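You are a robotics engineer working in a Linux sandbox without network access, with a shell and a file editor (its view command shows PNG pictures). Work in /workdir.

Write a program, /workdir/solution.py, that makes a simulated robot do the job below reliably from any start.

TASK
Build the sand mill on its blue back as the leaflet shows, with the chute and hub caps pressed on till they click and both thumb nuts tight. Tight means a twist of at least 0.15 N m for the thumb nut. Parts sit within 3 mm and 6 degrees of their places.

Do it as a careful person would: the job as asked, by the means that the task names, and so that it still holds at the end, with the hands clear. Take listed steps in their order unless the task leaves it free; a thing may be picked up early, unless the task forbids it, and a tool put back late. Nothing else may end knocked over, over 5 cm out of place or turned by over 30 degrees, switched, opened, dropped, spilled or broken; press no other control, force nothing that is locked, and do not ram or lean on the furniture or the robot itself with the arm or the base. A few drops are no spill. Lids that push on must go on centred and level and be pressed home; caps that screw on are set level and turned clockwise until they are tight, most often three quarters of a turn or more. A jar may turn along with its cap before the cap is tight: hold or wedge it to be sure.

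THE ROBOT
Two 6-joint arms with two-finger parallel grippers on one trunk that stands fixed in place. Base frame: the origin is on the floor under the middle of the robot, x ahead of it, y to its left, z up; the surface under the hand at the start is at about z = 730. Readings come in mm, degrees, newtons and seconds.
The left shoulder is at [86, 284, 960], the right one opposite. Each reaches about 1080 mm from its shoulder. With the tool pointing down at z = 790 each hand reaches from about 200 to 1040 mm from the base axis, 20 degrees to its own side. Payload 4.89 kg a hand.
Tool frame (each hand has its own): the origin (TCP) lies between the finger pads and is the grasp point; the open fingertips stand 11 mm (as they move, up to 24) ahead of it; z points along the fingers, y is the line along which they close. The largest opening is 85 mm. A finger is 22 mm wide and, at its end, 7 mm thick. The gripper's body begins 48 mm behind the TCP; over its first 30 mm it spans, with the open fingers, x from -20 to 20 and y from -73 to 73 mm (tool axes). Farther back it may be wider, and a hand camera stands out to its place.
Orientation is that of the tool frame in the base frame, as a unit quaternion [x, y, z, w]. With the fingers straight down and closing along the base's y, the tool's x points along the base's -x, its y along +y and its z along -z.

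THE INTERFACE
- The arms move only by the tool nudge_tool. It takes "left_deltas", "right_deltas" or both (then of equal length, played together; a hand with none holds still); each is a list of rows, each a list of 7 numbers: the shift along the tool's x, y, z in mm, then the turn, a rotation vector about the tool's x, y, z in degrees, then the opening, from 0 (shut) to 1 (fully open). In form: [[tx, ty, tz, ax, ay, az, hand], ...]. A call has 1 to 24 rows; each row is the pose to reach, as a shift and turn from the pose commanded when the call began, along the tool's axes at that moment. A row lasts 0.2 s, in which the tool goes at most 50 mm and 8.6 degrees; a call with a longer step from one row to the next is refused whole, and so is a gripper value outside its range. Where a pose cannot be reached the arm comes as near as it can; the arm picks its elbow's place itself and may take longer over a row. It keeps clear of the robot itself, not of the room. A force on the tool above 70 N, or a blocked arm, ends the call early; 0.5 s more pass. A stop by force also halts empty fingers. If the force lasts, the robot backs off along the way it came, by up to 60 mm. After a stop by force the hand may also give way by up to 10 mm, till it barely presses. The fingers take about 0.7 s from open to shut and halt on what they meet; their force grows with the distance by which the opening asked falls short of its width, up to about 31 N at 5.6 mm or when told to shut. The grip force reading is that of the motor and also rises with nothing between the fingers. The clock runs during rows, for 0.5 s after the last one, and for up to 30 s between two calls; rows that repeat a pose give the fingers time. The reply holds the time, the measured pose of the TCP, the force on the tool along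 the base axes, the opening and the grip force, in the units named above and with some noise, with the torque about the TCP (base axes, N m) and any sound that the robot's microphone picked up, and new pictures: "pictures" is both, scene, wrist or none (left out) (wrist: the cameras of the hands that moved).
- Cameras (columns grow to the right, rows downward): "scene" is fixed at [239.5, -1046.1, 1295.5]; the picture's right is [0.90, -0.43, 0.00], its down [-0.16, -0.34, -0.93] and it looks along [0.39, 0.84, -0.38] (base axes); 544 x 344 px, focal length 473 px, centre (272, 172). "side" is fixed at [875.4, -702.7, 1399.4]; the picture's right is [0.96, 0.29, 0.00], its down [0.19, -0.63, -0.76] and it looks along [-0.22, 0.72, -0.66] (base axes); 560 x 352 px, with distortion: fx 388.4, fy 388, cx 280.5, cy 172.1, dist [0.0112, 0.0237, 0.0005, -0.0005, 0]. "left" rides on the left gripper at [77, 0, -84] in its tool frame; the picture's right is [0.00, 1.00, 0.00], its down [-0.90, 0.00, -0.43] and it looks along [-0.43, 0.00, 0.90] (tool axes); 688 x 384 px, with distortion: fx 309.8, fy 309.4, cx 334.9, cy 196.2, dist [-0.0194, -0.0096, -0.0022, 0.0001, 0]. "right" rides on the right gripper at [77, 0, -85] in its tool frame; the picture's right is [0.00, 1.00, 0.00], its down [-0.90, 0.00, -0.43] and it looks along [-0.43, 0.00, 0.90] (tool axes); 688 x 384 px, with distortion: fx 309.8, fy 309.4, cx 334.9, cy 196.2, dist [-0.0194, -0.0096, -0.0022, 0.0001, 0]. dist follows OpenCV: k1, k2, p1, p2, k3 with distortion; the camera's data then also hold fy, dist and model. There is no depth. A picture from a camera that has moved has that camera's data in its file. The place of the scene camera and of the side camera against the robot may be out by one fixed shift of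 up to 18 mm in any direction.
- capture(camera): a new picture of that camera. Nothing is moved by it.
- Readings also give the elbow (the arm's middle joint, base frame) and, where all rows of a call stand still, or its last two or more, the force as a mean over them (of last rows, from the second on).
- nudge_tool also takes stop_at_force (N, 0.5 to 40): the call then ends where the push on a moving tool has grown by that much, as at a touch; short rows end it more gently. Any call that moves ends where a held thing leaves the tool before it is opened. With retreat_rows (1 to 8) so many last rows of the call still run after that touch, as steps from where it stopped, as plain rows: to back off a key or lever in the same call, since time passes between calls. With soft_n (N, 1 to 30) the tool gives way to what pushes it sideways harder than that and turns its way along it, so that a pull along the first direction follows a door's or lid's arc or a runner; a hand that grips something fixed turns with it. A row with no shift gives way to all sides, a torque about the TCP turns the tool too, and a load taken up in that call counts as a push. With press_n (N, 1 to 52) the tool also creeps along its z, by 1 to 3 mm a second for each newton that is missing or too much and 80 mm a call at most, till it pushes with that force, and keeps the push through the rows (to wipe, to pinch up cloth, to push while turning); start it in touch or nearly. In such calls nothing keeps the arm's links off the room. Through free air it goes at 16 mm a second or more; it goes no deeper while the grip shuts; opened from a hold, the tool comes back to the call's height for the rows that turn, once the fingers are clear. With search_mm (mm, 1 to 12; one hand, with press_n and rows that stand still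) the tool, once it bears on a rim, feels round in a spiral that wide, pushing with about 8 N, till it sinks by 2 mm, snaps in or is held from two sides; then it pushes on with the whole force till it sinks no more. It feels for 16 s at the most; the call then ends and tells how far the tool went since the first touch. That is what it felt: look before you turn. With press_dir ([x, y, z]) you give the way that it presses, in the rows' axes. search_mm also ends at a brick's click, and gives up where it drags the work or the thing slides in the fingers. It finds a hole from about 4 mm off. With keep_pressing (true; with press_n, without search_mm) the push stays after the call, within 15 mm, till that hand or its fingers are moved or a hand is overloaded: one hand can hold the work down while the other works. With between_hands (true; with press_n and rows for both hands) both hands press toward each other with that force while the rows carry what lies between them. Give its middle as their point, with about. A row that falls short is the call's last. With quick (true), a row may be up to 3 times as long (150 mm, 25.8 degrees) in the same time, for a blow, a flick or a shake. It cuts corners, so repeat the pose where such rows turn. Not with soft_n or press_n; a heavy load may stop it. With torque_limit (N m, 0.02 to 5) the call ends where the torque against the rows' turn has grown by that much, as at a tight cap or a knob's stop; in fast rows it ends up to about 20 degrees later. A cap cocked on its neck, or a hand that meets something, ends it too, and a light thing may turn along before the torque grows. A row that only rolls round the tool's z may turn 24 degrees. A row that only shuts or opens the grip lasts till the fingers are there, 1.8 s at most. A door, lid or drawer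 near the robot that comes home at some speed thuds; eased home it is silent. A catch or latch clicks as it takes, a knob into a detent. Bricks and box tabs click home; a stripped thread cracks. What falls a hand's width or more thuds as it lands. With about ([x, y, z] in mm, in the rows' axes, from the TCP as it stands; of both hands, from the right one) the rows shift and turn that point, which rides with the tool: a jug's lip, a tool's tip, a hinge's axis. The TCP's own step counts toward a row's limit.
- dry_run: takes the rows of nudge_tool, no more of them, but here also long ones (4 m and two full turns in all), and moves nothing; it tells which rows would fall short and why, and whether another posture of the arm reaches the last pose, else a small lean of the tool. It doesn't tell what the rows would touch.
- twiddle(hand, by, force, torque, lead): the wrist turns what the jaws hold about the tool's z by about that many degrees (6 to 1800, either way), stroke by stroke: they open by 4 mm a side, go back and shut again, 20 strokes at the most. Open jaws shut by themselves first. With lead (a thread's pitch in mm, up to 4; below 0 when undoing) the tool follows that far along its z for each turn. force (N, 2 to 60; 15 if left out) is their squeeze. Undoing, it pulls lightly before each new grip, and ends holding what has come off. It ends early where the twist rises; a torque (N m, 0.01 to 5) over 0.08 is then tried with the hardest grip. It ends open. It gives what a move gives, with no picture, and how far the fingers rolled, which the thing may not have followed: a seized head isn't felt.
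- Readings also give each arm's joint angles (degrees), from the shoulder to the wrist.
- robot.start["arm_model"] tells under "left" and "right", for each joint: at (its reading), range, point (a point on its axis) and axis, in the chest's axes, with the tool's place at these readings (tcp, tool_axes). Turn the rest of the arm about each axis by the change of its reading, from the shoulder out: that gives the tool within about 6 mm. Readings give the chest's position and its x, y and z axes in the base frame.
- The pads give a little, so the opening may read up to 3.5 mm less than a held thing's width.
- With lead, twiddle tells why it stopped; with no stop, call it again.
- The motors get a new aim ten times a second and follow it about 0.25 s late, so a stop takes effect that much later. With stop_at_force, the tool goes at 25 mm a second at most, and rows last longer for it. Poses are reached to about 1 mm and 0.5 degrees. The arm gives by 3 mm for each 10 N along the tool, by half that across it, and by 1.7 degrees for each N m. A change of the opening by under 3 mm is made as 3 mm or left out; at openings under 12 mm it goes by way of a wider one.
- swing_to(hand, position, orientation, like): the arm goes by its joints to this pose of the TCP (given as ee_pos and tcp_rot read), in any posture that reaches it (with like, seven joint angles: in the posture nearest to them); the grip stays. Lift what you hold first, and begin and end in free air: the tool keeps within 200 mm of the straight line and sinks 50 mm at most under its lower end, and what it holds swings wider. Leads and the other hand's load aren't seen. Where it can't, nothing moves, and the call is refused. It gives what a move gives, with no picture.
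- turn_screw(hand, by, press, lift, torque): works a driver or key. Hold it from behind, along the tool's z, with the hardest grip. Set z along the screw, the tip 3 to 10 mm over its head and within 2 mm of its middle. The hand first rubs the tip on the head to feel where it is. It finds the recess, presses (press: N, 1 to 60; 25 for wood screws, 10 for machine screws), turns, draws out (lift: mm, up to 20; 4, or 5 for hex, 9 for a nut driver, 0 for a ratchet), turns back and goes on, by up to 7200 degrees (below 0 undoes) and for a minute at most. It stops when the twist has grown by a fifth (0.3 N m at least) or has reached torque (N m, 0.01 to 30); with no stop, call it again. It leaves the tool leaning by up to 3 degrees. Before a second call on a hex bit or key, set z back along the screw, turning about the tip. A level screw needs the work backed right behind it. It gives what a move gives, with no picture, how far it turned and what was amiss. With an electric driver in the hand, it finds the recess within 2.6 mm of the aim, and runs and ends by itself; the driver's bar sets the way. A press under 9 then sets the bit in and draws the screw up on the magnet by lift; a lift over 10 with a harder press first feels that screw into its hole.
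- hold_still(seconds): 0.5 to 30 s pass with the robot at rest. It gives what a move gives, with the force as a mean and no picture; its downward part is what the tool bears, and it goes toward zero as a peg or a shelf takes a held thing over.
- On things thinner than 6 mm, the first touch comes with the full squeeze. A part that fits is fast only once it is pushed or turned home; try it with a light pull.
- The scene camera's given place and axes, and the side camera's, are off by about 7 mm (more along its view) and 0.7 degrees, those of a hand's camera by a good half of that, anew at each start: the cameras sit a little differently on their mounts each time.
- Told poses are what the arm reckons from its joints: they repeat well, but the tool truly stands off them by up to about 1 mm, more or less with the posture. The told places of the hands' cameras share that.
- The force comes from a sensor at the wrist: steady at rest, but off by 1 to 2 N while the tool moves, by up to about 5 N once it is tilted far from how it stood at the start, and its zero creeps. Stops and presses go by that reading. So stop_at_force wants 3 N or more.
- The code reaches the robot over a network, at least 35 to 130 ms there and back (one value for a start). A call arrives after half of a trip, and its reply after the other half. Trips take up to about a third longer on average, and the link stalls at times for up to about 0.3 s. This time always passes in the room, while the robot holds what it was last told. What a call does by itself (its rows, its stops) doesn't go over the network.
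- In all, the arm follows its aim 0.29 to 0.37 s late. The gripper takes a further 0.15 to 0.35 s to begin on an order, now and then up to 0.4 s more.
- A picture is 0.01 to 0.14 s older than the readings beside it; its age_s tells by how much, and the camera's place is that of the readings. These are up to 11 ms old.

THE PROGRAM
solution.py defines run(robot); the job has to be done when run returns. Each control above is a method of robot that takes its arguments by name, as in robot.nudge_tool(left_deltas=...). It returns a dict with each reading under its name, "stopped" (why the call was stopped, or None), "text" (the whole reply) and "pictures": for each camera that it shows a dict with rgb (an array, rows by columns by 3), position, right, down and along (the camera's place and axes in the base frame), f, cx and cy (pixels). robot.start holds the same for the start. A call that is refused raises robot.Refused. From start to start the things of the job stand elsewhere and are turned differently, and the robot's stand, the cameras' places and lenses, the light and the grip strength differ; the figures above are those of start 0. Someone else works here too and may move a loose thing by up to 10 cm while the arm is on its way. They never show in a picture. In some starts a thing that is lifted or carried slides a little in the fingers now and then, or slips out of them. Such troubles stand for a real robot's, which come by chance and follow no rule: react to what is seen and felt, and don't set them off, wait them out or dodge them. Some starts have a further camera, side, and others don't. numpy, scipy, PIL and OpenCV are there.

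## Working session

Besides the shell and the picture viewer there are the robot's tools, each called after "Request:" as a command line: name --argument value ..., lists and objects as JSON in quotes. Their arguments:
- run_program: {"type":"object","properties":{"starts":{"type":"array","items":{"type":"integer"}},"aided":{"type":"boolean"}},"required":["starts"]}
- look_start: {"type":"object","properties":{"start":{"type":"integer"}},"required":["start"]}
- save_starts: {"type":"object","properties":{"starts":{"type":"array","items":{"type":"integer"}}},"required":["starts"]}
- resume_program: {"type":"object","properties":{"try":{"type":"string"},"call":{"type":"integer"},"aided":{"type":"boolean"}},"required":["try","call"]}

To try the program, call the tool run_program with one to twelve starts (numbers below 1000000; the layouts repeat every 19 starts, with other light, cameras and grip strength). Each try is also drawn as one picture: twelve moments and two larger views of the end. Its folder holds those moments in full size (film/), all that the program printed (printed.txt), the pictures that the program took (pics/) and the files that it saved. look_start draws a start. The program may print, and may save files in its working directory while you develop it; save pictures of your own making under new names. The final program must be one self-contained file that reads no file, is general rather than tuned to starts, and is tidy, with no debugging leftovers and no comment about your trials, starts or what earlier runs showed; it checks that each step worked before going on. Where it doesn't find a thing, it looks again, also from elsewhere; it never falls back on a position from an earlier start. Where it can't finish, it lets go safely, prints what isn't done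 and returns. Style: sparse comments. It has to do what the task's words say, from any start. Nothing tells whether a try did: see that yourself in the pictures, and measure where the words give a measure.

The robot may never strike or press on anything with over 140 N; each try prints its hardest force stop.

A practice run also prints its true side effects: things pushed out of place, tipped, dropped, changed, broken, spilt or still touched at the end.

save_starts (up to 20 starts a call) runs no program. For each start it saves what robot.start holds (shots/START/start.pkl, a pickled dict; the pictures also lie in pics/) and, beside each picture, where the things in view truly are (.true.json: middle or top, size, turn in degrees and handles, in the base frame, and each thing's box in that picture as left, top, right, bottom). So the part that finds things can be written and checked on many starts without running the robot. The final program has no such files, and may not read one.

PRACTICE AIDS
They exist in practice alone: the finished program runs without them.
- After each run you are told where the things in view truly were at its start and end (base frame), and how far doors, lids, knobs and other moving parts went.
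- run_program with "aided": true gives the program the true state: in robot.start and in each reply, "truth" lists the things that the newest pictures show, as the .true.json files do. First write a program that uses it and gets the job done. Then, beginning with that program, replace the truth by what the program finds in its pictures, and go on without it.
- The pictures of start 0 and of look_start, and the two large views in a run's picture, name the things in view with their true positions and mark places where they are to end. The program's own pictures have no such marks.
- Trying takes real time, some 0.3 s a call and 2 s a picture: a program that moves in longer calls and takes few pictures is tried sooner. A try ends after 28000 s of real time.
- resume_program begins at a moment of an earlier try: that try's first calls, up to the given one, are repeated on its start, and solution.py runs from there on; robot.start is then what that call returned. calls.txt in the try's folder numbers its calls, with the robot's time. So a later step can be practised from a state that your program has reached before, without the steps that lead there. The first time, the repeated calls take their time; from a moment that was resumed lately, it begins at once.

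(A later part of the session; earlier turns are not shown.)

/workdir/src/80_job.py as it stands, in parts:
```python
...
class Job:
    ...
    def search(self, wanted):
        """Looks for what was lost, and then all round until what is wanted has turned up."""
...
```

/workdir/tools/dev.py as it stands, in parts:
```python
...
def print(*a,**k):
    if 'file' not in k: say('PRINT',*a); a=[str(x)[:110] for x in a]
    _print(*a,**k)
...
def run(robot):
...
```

Request:
run_program --starts '[234,237,228,229]' --aided true

```text
start 234: the program ran to its end; ended at 1068 s after 564 calls; force stops 0; side effects: none; picture: runs/030_start234/film.png
truly, at the start (base frame, mm): sand mill back middle [769.0, 95.0, 762.0], turned 109.0 degrees; cross bar middle [751.0, -143.0, 748.0], turned -85.0 degrees; steel axle middle [673.0, 441.0, 760.0], turned -90.0 degrees; red paddle wheel middle [1003.0, 478.0, 745.0], turned -88.0 degrees; steel axle middle [673.0, 391.0, 760.0], turned -90.0 degrees; yellow paddle wheel middle [854.0, 466.0, 749.0], turned 133.0 degrees; steel axle middle [673.0, 341.0, 760.0], turned -90.0 degrees; green paddle wheel middle [830.0, 384.0, 749.0], turned -15.0 degrees; sand hopper middle [842.0, -259.0, 754.0], turned -85.0 degrees; mill foot middle [771.0, -260.0, 754.0], turned -85.0 degrees; hub cap middle [649.0, 472.0, 740.0], turned -157.0 degrees; hub cap middle [774.0, 258.0, 740.0], turned -123.0 degrees; hub cap middle [727.0, 332.0, 740.0], turned 44.0 degrees; sand chute middle [711.0, -302.0, 751.0], turned -85.0 degrees; thumb nut middle [674.0, -220.0, 741.0], turned 81.0 degrees; thumb nut middle [665.0, -295.0, 741.0], turned -85.0 degrees
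truly, at the end (base frame, mm): sand mill back middle [721.0, 71.0, 762.0], turned 58.0 degrees; cross bar middle [723.0, 59.0, 782.0], turned 58.0 degrees; red paddle wheel middle [695.0, 102.0, 758.0], turned 178.0 degrees; yellow paddle wheel middle [725.0, 52.0, 758.0], turned 163.0 degrees; green paddle wheel middle [783.0, 47.0, 758.0], turned -62.0 degrees; sand hopper middle [639.0, 123.0, 755.0], turned 58.0 degrees; mill foot middle [813.0, 13.0, 755.0], turned 58.0 degrees; hub cap middle [783.0, 47.0, 788.0], turned -148.0 degrees; hub cap middle [725.0, 53.0, 788.0], turned -65.0 degrees; hub cap middle [694.0, 102.0, 788.0], turned 20.0 degrees; sand chute middle [673.0, 62.0, 752.0], turned 58.0 degrees; thumb nut middle [794.0, -11.0, 789.0], turned 151.0 degrees; thumb nut middle [630.0, 92.0, 789.0], turned -124.0 degrees; wheel tray middle [768.0, 366.0, 738.0], turned -90.0 degrees; hopper tray middle [757.0, -215.0, 737.0], turned -85.0 degrees
END 0 left; t 1068 real 2212

start 237: the program ran to its end; ended at 1064 s after 559 calls; force stops 0; side effects: none; picture: runs/030_start237/film.png
truly, at the start (base frame, mm): sand mill back middle [749.0, 53.0, 762.0], turned 66.0 degrees; cross bar middle [735.0, -157.0, 748.0], turned -87.0 degrees; steel axle middle [673.0, 441.0, 760.0], turned -90.0 degrees; red paddle wheel middle [859.0, 287.0, 749.0], turned 93.0 degrees; steel axle middle [673.0, 391.0, 760.0], turned -90.0 degrees; yellow paddle wheel middle [863.0, 373.0, 749.0], turned 128.0 degrees; steel axle middle [673.0, 341.0, 760.0], turned -90.0 degrees; green paddle wheel middle [768.0, 369.0, 749.0], turned -108.0 degrees; sand hopper middle [830.0, -280.0, 754.0], turned -43.0 degrees; mill foot middle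 [752.0, -275.0, 754.0], turned -87.0 degrees; hub cap middle [659.0, 482.0, 740.0], turned -21.0 degrees; hub cap middle [777.0, 208.0, 736.0], turned -122.0 degrees; hub cap middle [682.0, 194.0, 736.0], turned -20.0 degrees; sand chute middle [690.0, -315.0, 751.0], turned -87.0 degrees; thumb nut middle [704.0, -232.0, 741.0], turned 82.0 degrees; thumb nut middle [645.0, -306.0, 741.0], turned -87.0 degrees
truly, at the end (base frame, mm): sand mill back middle [739.0, 53.0, 762.0], turned 57.0 degrees; cross bar middle [741.0, 40.0, 782.0], turned 58.0 degrees; steel axle middle [713.0, 84.0, 761.0], turned -123.0 degrees; red paddle wheel middle [713.0, 84.0, 758.0], turned 56.0 degrees; steel axle middle [744.0, 33.0, 761.0], turned -122.0 degrees; yellow paddle wheel middle [743.0, 34.0, 758.0], turned 117.0 degrees; steel axle middle [801.0, 28.0, 761.0], turned -107.0 degrees; green paddle wheel middle [801.0, 28.0, 758.0], turned -122.0 degrees; sand hopper middle [657.0, 105.0, 755.0], turned 57.0 degrees; mill foot middle [831.0, -6.0, 755.0], turned 58.0 degrees; hub cap middle [800.0, 28.0, 788.0], turned 28.0 degrees; hub cap middle [743.0, 34.0, 788.0], turned -84.0 degrees; hub cap middle [712.0, 83.0, 788.0], turned -23.0 degrees; sand chute middle [691.0, 44.0, 752.0], turned 57.0 degrees; thumb nut middle [812.0, -30.0, 789.0], turned 125.0 degrees; thumb nut middle [648.0, 74.0, 789.0], turned -111.0 degrees
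END 0 left; t 1064 real 2290

start 228: the program ran to its end; ended at 1012 s after 562 calls; force stops 0; side effects: none; picture: runs/030_start228/film.png
truly, at the start (base frame, mm): sand mill back middle [760.0, 83.0, 762.0], turned -91.0 degrees; cross bar middle [748.0, -209.0, 748.0], turned -88.0 degrees; steel axle middle [677.0, 389.0, 760.0], turned -90.0 degrees; red paddle wheel middle [866.0, 279.0, 749.0], turned 28.0 degrees; steel axle middle [677.0, 339.0, 760.0], turned -90.0 degrees; yellow paddle wheel middle [850.0, 390.0, 749.0], turned -73.0 degrees; steel axle middle [677.0, 289.0, 760.0], turned -90.0 degrees; green paddle wheel middle [770.0, 302.0, 749.0], turned -159.0 degrees; sand hopper middle [980.0, -258.0, 750.0], turned -105.0 degrees; mill foot middle [764.0, -327.0, 754.0], turned -88.0 degrees; hub cap middle [770.0, 368.0, 740.0], turned 41.0 degrees; hub cap middle [789.0, 214.0, 740.0], turned 76.0 degrees; hub cap middle [689.0, 257.0, 740.0], turned -56.0 degrees; sand chute middle [702.0, -367.0, 751.0], turned -88.0 degrees; thumb nut middle [699.0, -279.0, 741.0], turned -121.0 degrees; thumb nut middle [657.0, -358.0, 741.0], turned -88.0 degrees
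truly, at the end (base frame, mm): sand mill back middle [731.0, -2.0, 762.0], turned -85.0 degrees; cross bar middle [722.0, 7.0, 782.0], turned -85.0 degrees; steel axle middle [716.0, 11.0, 761.0], turned -115.0 degrees; red paddle wheel middle [770.0, -10.0, 758.0], turned -25.0 degrees; steel axle middle [666.0, -19.0, 761.0], turned -100.0 degrees; yellow paddle wheel middle [716.0, 11.0, 758.0], turned -54.0 degrees; steel axle middle [770.0, -10.0, 761.0], turned -100.0 degrees; green paddle wheel middle [666.0, -19.0, 758.0], turned -175.0 degrees; sand hopper middle [828.0, 6.0, 755.0], turned -85.0 degrees; mill foot middle [622.0, -11.0, 755.0], turned -85.0 degrees; hub cap middle [771.0, -10.0, 788.0], turned 9.0 degrees; hub cap middle [667.0, -19.0, 788.0], turned 119.0 degrees; hub cap middle [717.0, 12.0, 789.0], turned -61.0 degrees; sand chute middle [764.0, 34.0, 752.0], turned -86.0 degrees; thumb nut middle [623.0, 20.0, 789.0], turned -160.0 degrees; thumb nut middle [816.0, 37.0, 789.0], turned -94.0 degrees
END 0 left; t 1012 real 2213

start 229: the program ran to its end; ended at 1140 s after 627 calls; force stops 0; side effects: none; picture: runs/030_start229/film.png
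truly, at the start (base frame, mm): sand mill back middle [732.0, 129.0, 762.0], turned 73.0 degrees; cross bar middle [761.0, -145.0, 748.0], turned -73.0 degrees; steel axle middle [673.0, 441.0, 760.0], turned -90.0 degrees; red paddle wheel middle [843.0, 291.0, 749.0], turned -90.0 degrees; steel axle middle [673.0, 391.0, 760.0], turned -90.0 degrees; yellow paddle wheel middle [846.0, 441.0, 749.0], turned -73.0 degrees; steel axle middle [673.0, 341.0, 760.0], turned -90.0 degrees; green paddle wheel middle [841.0, 365.0, 749.0], turned -179.0 degrees; sand hopper middle [883.0, -204.0, 754.0], turned 113.0 degrees; mill foot middle [807.0, -255.0, 754.0], turned -73.0 degrees; hub cap middle [766.0, 439.0, 740.0], turned 136.0 degrees; hub cap middle [775.0, 262.0, 740.0], turned -161.0 degrees; hub cap middle [717.0, 291.0, 740.0], turned 81.0 degrees; sand chute middle [757.0, -310.0, 751.0], turned -73.0 degrees; thumb nut middle [756.0, -224.0, 741.0], turned 9.0 degrees; thumb nut middle [711.0, -313.0, 741.0], turned -73.0 degrees
truly, at the end (base frame, mm): sand mill back middle [733.0, 92.0, 762.0], turned 40.0 degrees; cross bar middle [731.0, 80.0, 782.0], turned 40.0 degrees; steel axle middle [718.0, 129.0, 761.0], turned -109.0 degrees; red paddle wheel middle [718.0, 129.0, 758.0], turned -50.0 degrees; steel axle middle [732.0, 73.0, 761.0], turned -125.0 degrees; yellow paddle wheel middle [731.0, 73.0, 758.0], turned -140.0 degrees; steel axle middle [785.0, 50.0, 761.0], turned -110.0 degrees; green paddle wheel middle [785.0, 50.0, 758.0], turned 160.0 degrees; sand hopper middle [670.0, 166.0, 755.0], turned 40.0 degrees; mill foot middle [804.0, 9.0, 755.0], turned 40.0 degrees; hub cap middle [717.0, 130.0, 788.0], turned 113.0 degrees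; hub cap middle [785.0, 50.0, 788.0], turned -104.0 degrees; hub cap middle [731.0, 73.0, 788.0], turned 71.0 degrees; sand chute middle [685.0, 98.0, 752.0], turned 40.0 degrees; thumb nut middle [778.0, -8.0, 789.0], turned 118.0 degrees; thumb nut middle [652.0, 139.0, 789.0], turned -118.0 degrees
Trying again: the nut slipped out of the hand.
END 0 left; t 1140 real 2499
```

```bash
cd /workdir && cp -r src old/src_j && cat > tools/sum.py <<'E'
# sum.py run... : one line per step: calls, sounds, twists, troubles
import sys,re
for r in sys.argv[1:]:
    L=open(f'/workdir/runs/{r}/dev.txt').read().split('\n'); print('==',r); out=[]; cur=['prep',0,[]]; n=0
    def flush(n): out.append(f"{cur[0]}:{n-cur[1]}"+(' '+' '.join(cur[2]) if cur[2] else ''))
    for i,l in enumerate(L):
        m=re.match(r'\[(\d+) t',l)
        if not m: continue
        n=int(m.group(1)); t=l.split(']',1)[1].strip()
        if t.startswith('STEP'): flush(n); cur=[t.split()[2],n,[]]
        elif t.startswith('!'):
            h=re.search(r'heard: ([a-z, ]+)',t); cur[2].append('<'+(h.group(1) if h else t[2:50])+'>')
        elif t.startswith('PRINT') and 'END' not in t: cur[2].append('{'+t[6:70]+'}')
        elif t.startswith('nip_up'): cur[2].append('nip'+t.split()[-1])
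        elif t.startswith('= 0.') and cur[2] and cur[2][-1].startswith('nip'): cur[2][-1]+='='+t[2:]
        elif t.split()[0] in('gauge','push_home','make_way','look_for','put_aside'): cur[2].append(t.split()[0])
        elif t.startswith('let_go at'):
            pass
    flush(n); print(' | '.join(out))
E
python3 tools/sum.py 030_start234 030_start237 030_start228 030_start229
```

```text
== 030_start234
prep:45 | axle:22 | axle:22 | axle:22 | chute:26 <snap> | wheel:23 | wheel:22 | wheel:22 | hopper:23 | foot:29 | bar:22 | nut:76 | nut:133 nip5=0.27 nip5=0.29 | cap:24 <snap> | cap:24 <snap> | cap:29 <snap>
== 030_start237
prep:45 | axle:22 | axle:22 | axle:22 | chute:26 <snap> | wheel:23 | wheel:22 | wheel:22 | hopper:23 | foot:23 | bar:22 | nut:76 | nut:134 nip5=0.26 nip5=0.23 | cap:24 <snap> | cap:25 <snap> | cap:28 <snap>
== 030_start228
prep:43 | axle:22 | axle:22 | axle:22 | chute:28 <snap> | wheel:23 | wheel:22 | wheel:22 | hopper:25 | foot:28 | bar:22 | nut:76 | nut:128 nip5=0.29 nip5=0.22 | cap:24 <snap> | cap:24 <snap> <pop> | cap:31 <snap>
== 030_start229
prep:45 | axle:22 | axle:22 | axle:22 | chute:27 <snap> | wheel:23 | wheel:22 | wheel:22 | hopper:23 | foot:22 | bar:22 | nut:77 | nut:14 <stopped in row 6 (right hand): the held thing le> {Trying again: the nut slipped out of the hand.} | nut:187 look_for nip5=0.18 nip5=0.20 nip5=0.22 nip5=0.30 | cap:25 <snap> | cap:24 <snap> | cap:28 <snap>
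```

View /workdir/runs/030_start228/film.png

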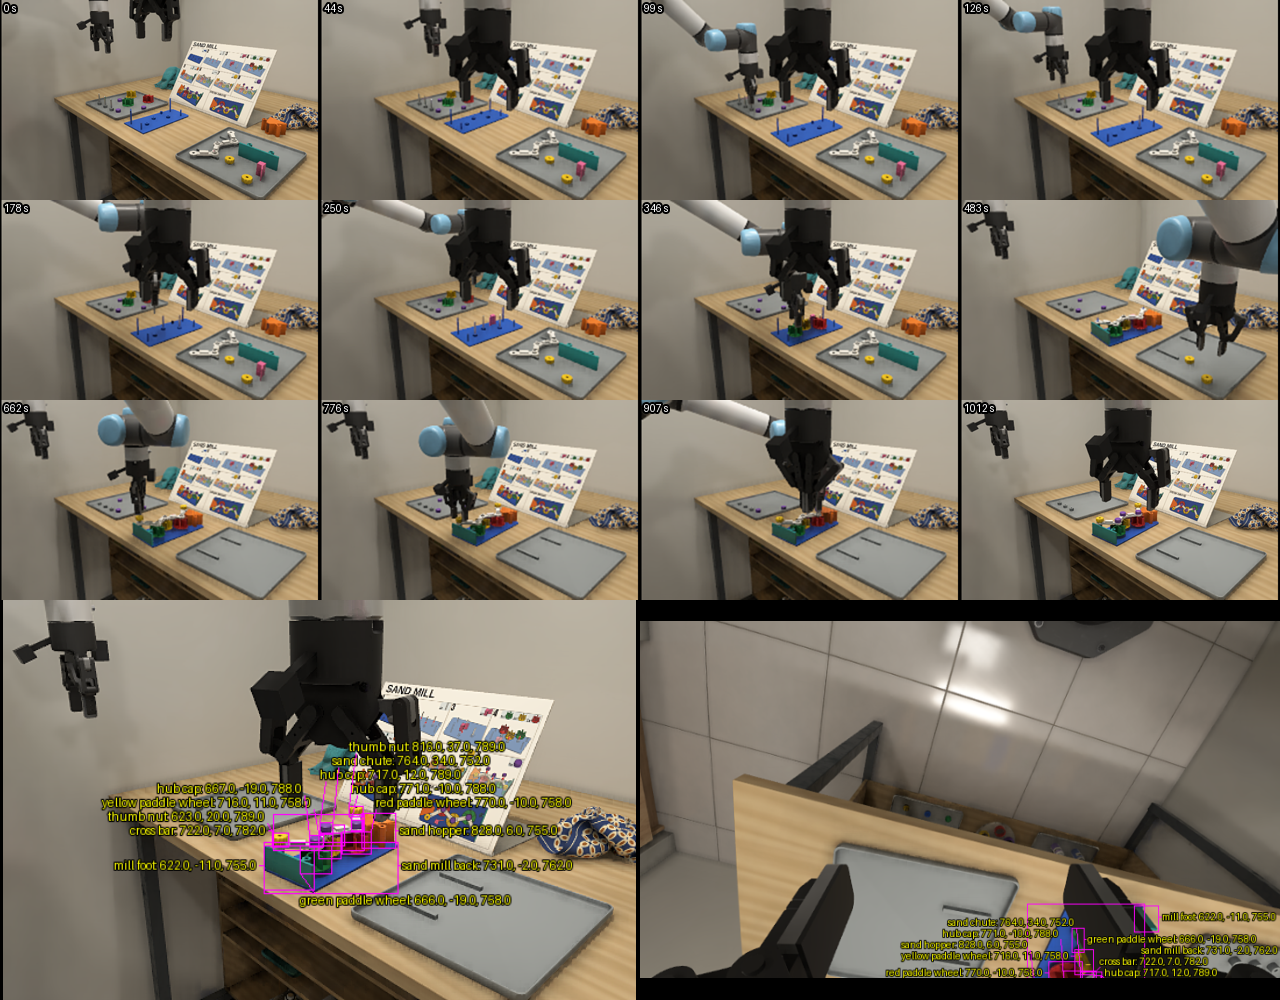

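```bash
cd /workdir && n=$(grep -n "pop" runs/030_start228/dev.txt | head -1 | cut -d: -f1); sed -n "$((n-22)),$((n+10))p" runs/030_start228/dev.txt | cut -c1-210; m=$(grep -n "pop" runs/030_start228/calls_dev.txt | head -1 | cut -d: -f1); sed -n "$((m-7)),$((m+2))p" runs/030_start228/calls_dev.txt | cut -c1-330; grep -l "heard: pop\|pop" runs/*/calls_dev.txt
```

```text
[507 t921 r1966]  = True
[507 t921 r1966] STEP 13 cap purple
[507 t921 r1968]  plan l cap 4.7 lean 0 head -16/-3 goal lean 0 w21.6 1.8s
[507 t921 r1970] inspect l cap[690.1 256.9 734.  -35.5] [690.1 256.9 763.3  45. ]
[509 t927 r1976]   fit shows p114 cap [-0.6  0.4  0.   0.   0.  -0. ] s0.85 l0.83 
[509 t927 r1976]  = True
[509 t927 r1978]  plan l cap 4.7 lean 0 head -16/-3 goal lean 0 w21.6 1.8s
[509 t927 r1978] reach_for l cap[689.8 257.6 734.  -35.5] [689.8 257.6 763.3 -18.4] 31
[512 t934 r1989]   fit shows p115 cap [-0.   0.1  0.   0.   0.   0.2] s0.95 l0.85 
[513 t936 r1990]  = True
[518 t944 r2003]   ~inhand p116 hub cap [-0.  -0.3 23.2] tilt 0 believed [ 0.  0. 24.] 0
[518 t944 r2003]  held p116 [-0.4  0.2 -0.8 -0.1  0.5 -0. ] s0.87/77 l0.79 w22.1
[518 t944 r2003]  fit fit_back p116 back [ 0.1 -0.3  0.   0.   0.   0.1] s0.99/386 chute s0.91/211 hopper s0.63/63 foot s0.97/233 bar s0.88/533 nut s0.78/114 nut s0.00/0 cap s0.93/41 axle s0.00/0 axle s0.00/0 a
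[521 t947 r2010]   ~inhand p117 hub cap [-0.4 -0.6 22.6] tilt 0 believed [-0.4  0.2 23.2] 0
[521 t947 r2010]  held p117 [-0.1 -0.1  0.1  0.1 -0.2 -0. ] s0.77/77 l0.87 w22.1
[521 t947 r2010]  fit line_up p117 back [-0.1  0.2  0.   0.   0.   0. ] s0.99/365 chute s0.91/154 hopper s0.77/31 foot s0.97/223 bar s0.83/483 nut s0.76/97 nut s0.00/0 cap s0.95/60 axle s0.00/0 axle s0.00/0 axl
[524 t951 r2020]   ~inhand p118 hub cap [-0.5 -0.5 23.1] tilt 0 believed [-0.5  0.1 23.3] 0
[524 t951 r2020]  held p118 [-0.   0.1  0.  -0.1 -0.1 -0. ] s0.79/78 l0.86 w22.1
[524 t951 r2020]  fit line_up p118 back [-0.1 -0.3  0.   0.   0.  -0. ] s1.00/336 chute s0.93/124 hopper s0.75/11 foot s0.94/223 bar s0.80/475 nut s0.80/92 nut s0.00/0 cap s0.97/60 axle s0.00/0 axle s0.00/0 axl
[525 t953 r2038] ! heard: snap
[525 t953 r2038]  press 14 0 -> z811.5 j6 -13.2 F[-1.7  0.2 12.3] Tz 0.05 w22.1 
[525 t953 r2038]  let_go at [-14.  -12.6  53.   -0.2  -0.5  45.2]
[527 t956 r2079] ! heard: pop
[528 t958 r2086] confirm cap[718.8  11.8 783.  -39.9]
[531 t961 r2091]    ~true p119 hub cap [717.0, 11.0, 789.0] yaw -61.0 tilt 0 [783.0, 795.0]
[531 t961 r2091]   fit fit_back p119 back [ 0.5 -0.   0.   0.   0.   0. ] s1.00/411 chute s0.85/223 hopper s0.80/230 foot s0.95/241 bar s0.83/802 nut s0.82/122 nut s0.97/38 cap s0.95/73 cap s0.84/103 axle s0.00
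[531 t961 r2091]   fit confirm p119 cap [-0.2 -0.   0.5  0.1 -0.1 -0. ] s0.86 l0.82 seat error [-0.   0.2  1.3  0.1 -0.1 -0. ]
[531 t961 r2091]  = True
[531 t961 r2091] STEP 14 cap purple
[531 t961 r2093]  plan l cap 5.3 lean 0 head -58/6 goal lean 0 w21.6 1.9s
[531 t961 r2093] inspect l cap[791.2 215.8 734.   21.2] [791.2 215.8 763.3  63.4]
[533 t966 r2100]   fit shows p120 cap [-1.5 -0.5  0.   0.   0.   0. ] s0.86 l0.82 
[533 t966 r2100]   fit trace_rim p120 rim [ 0.3 -0.2  0.   0.   0.   0. ] s0.93  
517 t943.5 l 9r [-149.3 -197.6    0.1    0.1   -0.1    4.7    0. ]  -> [718.1, 11.3, 844.2] F[-0.7, 0.2, -0.1] T[-0.01, -0.06, 0.0] w22.1 j6 -13.1 
519 t945.2 l 2r [ 1.   0.1  0.7  0.3 -0.7  0.1  0. ]  -> [717.5, 12.8, 843.3] F[-0.6, 0.7, -0.2] T[-0.1, -0.05, 0.01] w22.1 j6 -13.9 
520 t947.3 l 7r [ 0.1 -0.1 21.3 -0.1 -0.1 -0.1  0. ] {'stop_at_force': 5} -> [717.9, 11.9, 822.6] F[-1.3, 0.5, -0.1] T[-0.09, -0.16, 0.02] w22.1 j6 -13.2 
522 t949.0 l 3r [ 0.   0.1  2.3 -0.2  0.3  0.1  0. ]  -> [717.8, 11.9, 819.9] F[-1.2, 0.4, 0.0] T[-0.07, -0.16, 0.03] w22.1 j6 -13.2 
523 t951.0 l 8r [ 0.2  0.  12.3 -0.   0.   0.   0. ] {'stop_at_force': 5} -> [717.8, 11.9, 812.1] F[-1.3, 0.4, 1.1] T[-0.01, -0.12, 0.01] w22.1 j6 -13.2 stopped in row 7 (left hand): the force on the tool changed by as much as was asked; the commanded pose now lies on the row's line, as far along as the tool got
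525 t953.3 l 6r [0. 0. 0. 0. 0. 0. 0.] {'press_n': 14} -> [718.2, 12.2, 811.5] F[-1.3, -0.3, 13.4] T[-0.12, 0.18, 0.05] w22.1 j6 -13.2 heard: snap
526 t954.6 l 3r [-0.1 -0.  -6.4 -0.   0.  -0.   0. ]  -> [718.2, 12.2, 811.5] F[-0.3, -0.1, 2.7] T[-0.09, 0.12, 0.04] w22.1 j6 -13.2 
527 t956.3 l 3r [0.  0.  0.  0.  0.  0.  0.4]  -> [718.1, 12.2, 811.1] F[-0.5, 1.6, 1.2] T[-0.09, -0.1, -0.01] w31.2 j6 -13.6 heard: pop
528 t957.8 l 4r [ -0.2  -0.1 -25.   -0.    0.    0.    0.4]  -> [717.7, 12.1, 835.6] F[-0.8, 0.2, -0.7] T[-0.03, -0.09, 0.0] w31.7 j6 -13.6 
529 t959.5 l 2r [-0. -0. -3.  0.  0.  0.  1.]  -> [717.6, 11.9, 838.6] F[-1.1, -0.1, -0.7] T[0.02, -0.12, 0.01] w85.1 j6 -13.6 
runs/030_start228/calls_dev.txt
```

```bash
cd /workdir && for r in 229 237 228; do echo == $r; awk '/tighten nut/{p=1} /STEP 12/{p=0} p' runs/030_start$r/dev.txt | grep "press\|nip_up\|bear_down\|tighten\|= 0\|~true.*back" | sed 's/ t[0-9]* r[0-9]*\]/]/; s/  */ /g' | cut -c1-110; done | head -120
```

```text
== 229
[453] tighten nut[651.4 140. 781.8 41.5]
[462] bear_down r [781.3 -0.9 824. 80.4] 10
[467] press 10 0 -> z822.4 j6 -62.4 F[-1.9 1.3 8.4] Tz -0.02 w0.0 
[467] nip_up l 5
[468] press 5 15 -> z814.4 j6 -14.8 F[-0.4 0.3 5.1] Tz 0.16 w25.8 
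[469] press 5 15 -> z814.4 j6 -29.4 F[0. 0.2 5.2] Tz 0.25 w25.8 
[470] press 5 8 -> z814.0 j6 -37.2 F[-0.6 0.1 4.7] Tz 0.2 w26.5 
[471] press 5 12 -> z813.3 j6 -48.8 F[-0.4 0.1 5.2] Tz 0.14 w25.8 
[472] press 5 15 -> z812.6 j6 -63.6 F[-0.6 0.1 4.9] Tz 0.25 w25.2 
[473] press 5 8 -> z812.4 j6 -71.1 F[-0.4 0.5 4.4] Tz 0.25 w25.8 
[474] = 0.18
[486] bear_down r [781.9 -1. 824. 80. ] 10
[491] press 10 0 -> z822.4 j6 -62.2 F[-1.4 1.8 8.3] Tz -0.01 w0.0 
[491] nip_up l 5
[492] press 5 15 -> z812.5 j6 -19.8 F[-0.8 -0.1 5. ] Tz 0.12 w25.8 
[493] press 5 15 -> z812.2 j6 -34.6 F[-0.5 -0. 4.8] Tz 0.25 w25.5 
[494] press 5 6 -> z811.9 j6 -40.7 F[ 0.3 -0.7 3.9] Tz 0.21 w25.8 
[495] press 5 9 -> z811.5 j6 -50.1 F[-0.3 0.9 5. ] Tz 0.16 w26.5 
[496] press 5 13 -> z811.0 j6 -63.3 F[ 1. -0.5 4.7] Tz 0.08 w25.2 
[497] = 0.20
[510] bear_down r [781.8 -1. 824. 79.8] 10
[515] press 10 0 -> z822.5 j6 -61.9 F[-2.2 0.9 8.6] Tz -0.01 w0.0 
[515] nip_up l 5
[516] press 5 15 -> z812.6 j6 -24.8 F[-0.3 0.2 4.6] Tz 0.11 w25.5 
[517] press 5 15 -> z811.8 j6 -39.6 F[-0.2 -0. 5. ] Tz 0.26 w25.8 
[518] press 5 6 -> z811.5 j6 -45.4 F[-0.4 0.2 5. ] Tz 0.21 w26.5 
[519] press 5 8 -> z811.1 j6 -53.8 F[0.1 0. 5.2] Tz 0.19 w26.5 
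[520] press 5 10 -> z810.6 j6 -63.9 F[-0.1 -0. 4.9] Tz 0.08 w25.5 
[521] = 0.22
[526] tighten nut[781. -5.2 782.5 41.9]
[535] bear_down l [ 651.8 135.8 824.4 -101. ] 10
[540] press 10 0 -> z822.5 j6 -93.0 F[-2.2 1.9 8.8] Tz 0.06 w0.0 
[540] nip_up r 5
[541] press 5 15 -> z813.6 j6 -120.0 F[0.1 0.1 4.4] Tz 0.04 w25.2 
[542] press 5 13 -> z813.4 j6 -107.6 F[ 0.4 -0.3 5.1] Tz 0.14 w25.2 
[543] press 5 6 -> z813.4 j6 -101.7 F[-0.3 -1.2 5.2] Tz 0.18 w25.2 
[544] press 5 6 -> z813.3 j6 -95.9 F[-0. 0.1 5.3] Tz 0.22 w25.5 
[545] = 0.30
== 237
[432] tighten nut[647.2 75.7 782.7 58. ]
[441] bear_down r [811.3 -23.2 824.2 102.7] 10
[446] press 10 0 -> z822.8 j6 -87.9 F[-2.3 -0.4 8.9] Tz 0.0 w0.0 
[446] nip_up l 5
[447] press 5 15 -> z813.9 j6 0.6 F[0.2 0.2 4.9] Tz 0.17 w25.2 
[448] press 5 13 -> z813.8 j6 -11.7 F[-0.4 -0.1 5. ] Tz 0.23 w25.2 
[449] press 5 8 -> z813.7 j6 -19.1 F[-0.2 -0.1 4.8] Tz 0.27 w25.2 
[450] press 5 6 -> z813.5 j6 -25.2 F[-0.4 0.4 5.7] Tz 0.31 w25.6 
[451] press 5 6 -> z813.3 j6 -31.2 F[ 0.6 -0.5 4.4] Tz 0.22 w26.0 
[452] press 5 8 -> z812.9 j6 -39.7 F[0.4 0.5 4.4] Tz 0.2 w26.4 
[453] = 0.26
[458] tighten nut[812.2 -27.3 782.7 58.2]
[466] bear_down l [648.2 70.4 824.7 -80.6] 10
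[471] press 10 0 -> z822.7 j6 -65.4 F[-1. 0. 8.5] Tz -0.02 w0.0 
[471] nip_up r 5
[472] press 5 15 -> z813.7 j6 -150.0 F[-0.2 -0.2 4.9] Tz 0.14 w25.6 
[473] press 5 12 -> z813.7 j6 -138.4 F[-0.4 -0.4 5.6] Tz 0.24 w25.6 
[474] press 5 6 -> z813.4 j6 -132.3 F[ 0. -0.3 4.9] Tz 0.19 w26.0 
[475] press 5 8 -> z812.7 j6 -124.8 F[-0. -0.3 4.9] Tz 0.15 w26.4 
[476] press 5 11 -> z812.2 j6 -113.8 F[ 0. -0.3 4.9] Tz 0.05 w26.0 
[477] = 0.23
== 228
[434] tighten nut[621.3 20. 782.5 -85.3]
[442] bear_down l [816.8 48. 819.6 -12. ] 10
[448] press 10 0 -> z817.5 j6 169.7 F[-4.1 -0.5 9.1] Tz 0.14 w0.0 
[448] nip_up r 5
[449] press 5 15 -> z814.0 j6 14.9 F[0. 0.1 5.1] Tz 0.13 w26.4 
[450] press 5 10 -> z813.4 j6 24.9 F[ 0.5 -0.1 5. ] Tz 0.06 w25.6 
[451] press 5 15 -> z813.1 j6 39.6 F[0.1 0.6 4.5] Tz 0.24 w25.3 
[452] press 5 6 -> z812.9 j6 45.6 F[1.9 1. 4.4] Tz 0.27 w25.3 
[453] = 0.29
[459] tighten nut[814.3 36.2 782. -85.3]
[467] bear_down r [620.1 20.3 824. -11.8] 10
[472] press 10 0 -> z822.1 j6 42.4 F[0.2 0.4 9.3] Tz -0.1 w0.0 
[472] nip_up l 5
[473] press 5 15 -> z813.9 j6 -74.5 F[-1.4 0.8 5.3] Tz 0.18 w25.9 
[474] press 5 9 -> z813.8 j6 -83.4 F[-0.9 0.7 4. ] Tz 0.24 w25.9 
[475] press 5 6 -> z813.4 j6 -89.6 F[-1.6 0.7 4.7] Tz 0.18 w26.4 
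[476] press 5 9 -> z813.0 j6 -99.1 F[-2.1 0.1 4.4] Tz 0.14 w26.4 
[477] press 5 13 -> z812.5 j6 -111.3 F[-1.7 0.7 4.9] Tz 0.12 w25.3 
[478] = 0.22
```

```bash
cd /workdir && for r in 229 237 228 234; do echo == $r; for n in $(grep "nip_up" runs/030_start$r/dev.txt | sed 's/^\[\([0-9]*\) .*/\1/'); do h=$(grep "^\[$n .*nip_up" runs/030_start$r/dev.txt | awk '{print $5}'); awk -v n=$n -v h=$h '$1>n-14 && $1<n+11 && $3==h' runs/030_start$r/calls_dev.txt | sed 's/.*T\[[^,]*,[^,]*, \([^]]*\)\] w\([0-9]*\).*/\1(\2)/' | tr '\n' ' '; echo; done; done; grep -l push_home runs/*/dev.txt
```

```text
== 229
0.01(38) 0.02(38) 0.02(38) 0.03(38) 0.03(25) 0.16(25) 0.25(25) 0.2(26) 0.14(25) 0.25(25) 0.25(25) 0.17(25) 0.03(38) 
0.0(38) 0.01(38) 0.0(38) 0.01(38) 0.02(38) 0.02(26) 0.12(25) 0.25(25) 0.21(25) 0.16(26) 0.08(25) 0.07(25) 0.02(38) 
0.01(38) 0.0(38) -0.01(38) 0.01(38) 0.03(38) 0.01(38) 0.02(26) 0.11(25) 0.26(25) 0.21(26) 0.19(26) 0.08(25) 0.08(25) 0.03(37) 
-0.05(38) -0.07(38) -0.04(38) -0.03(38) -0.04(25) 0.04(25) 0.14(25) 0.18(25) 0.22(25) 0.06(25) -0.03(38) -0.05(38) 
== 237
0.03(38) 0.04(38) 0.03(38) 0.03(38) 0.04(25) 0.17(25) 0.23(25) 0.27(25) 0.31(25) 0.22(26) 0.2(26) 0.18(26) 0.03(38) 
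-0.02(38) -0.03(38) -0.02(38) -0.02(38) -0.01(25) 0.14(25) 0.24(25) 0.19(26) 0.15(26) 0.05(26) 0.02(26) -0.02(38) 
== 228
-0.01(38) -0.01(38) -0.01(38) 0.0(38) 0.01(38) 0.0(26) 0.13(26) 0.06(25) 0.24(25) 0.27(25) 0.14(25) 0.02(38) 
0.02(38) -0.01(38) 0.01(38) 0.0(38) 0.01(25) 0.18(25) 0.24(25) 0.18(26) 0.14(26) 0.12(25) 0.09(25) 0.0(38) 
== 234
0.01(38) 0.03(38) 0.02(38) 0.02(38) 0.02(38) 0.02(38) 0.02(25) 0.1(25) 0.2(25) 0.26(25) 0.13(25) 0.03(38) 0.02(38) 0.0(38) 
0.01(38) 0.01(38) -0.01(38) 0.01(38) 0.0(26) 0.17(26) 0.16(26) 0.02(25) 0.31(25) 0.18(25) 0.0(38) -0.01(38) 
```

```bash
cd /workdir && cat runs/*/calls_dev.txt | grep -o "heard: [a-z, ]*" | sort | uniq -c; grep -n "heard" src/*.py | cut -c1-170; for r in runs/02[4-9]_* runs/030_*; do [ -f $r/dev.txt ] && grep -A1 "heard: snap" $r/dev.txt | grep -o "press [0-9]* \|let_go\|fit line_up\|held p\|~inhand"; done | sort | uniq -c
```

```text
      1 heard: pop
     69 heard: snap
      1 heard: snap 
     14 heard: thud
src/50_arm.py:218:    """The robot, its newest readings and the sounds that it has heard."""
src/50_arm.py:221:        self.robot, self.reply, self.heard = robot, robot.start, ''
src/50_arm.py:225:        self.heard += str(self.reply.get('heard') or '')
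src/80_job.py:339:                arm.held.goal, self.link.heard = seat @ inv(target) @ goal, ''
src/80_job.py:505:            self.link.heard, idle = '', arm.force[2]
src/80_job.py:517:        """Presses ever harder until a click is heard; returns whether one was."""
src/80_job.py:519:            if 'snap' in self.link.heard or 'click' in self.link.heard:
src/80_job.py:535:            self.doubts.append(f'the {part.kind} was pressed on, but no click was heard')
     33 press 14 
     17 press 22 
```

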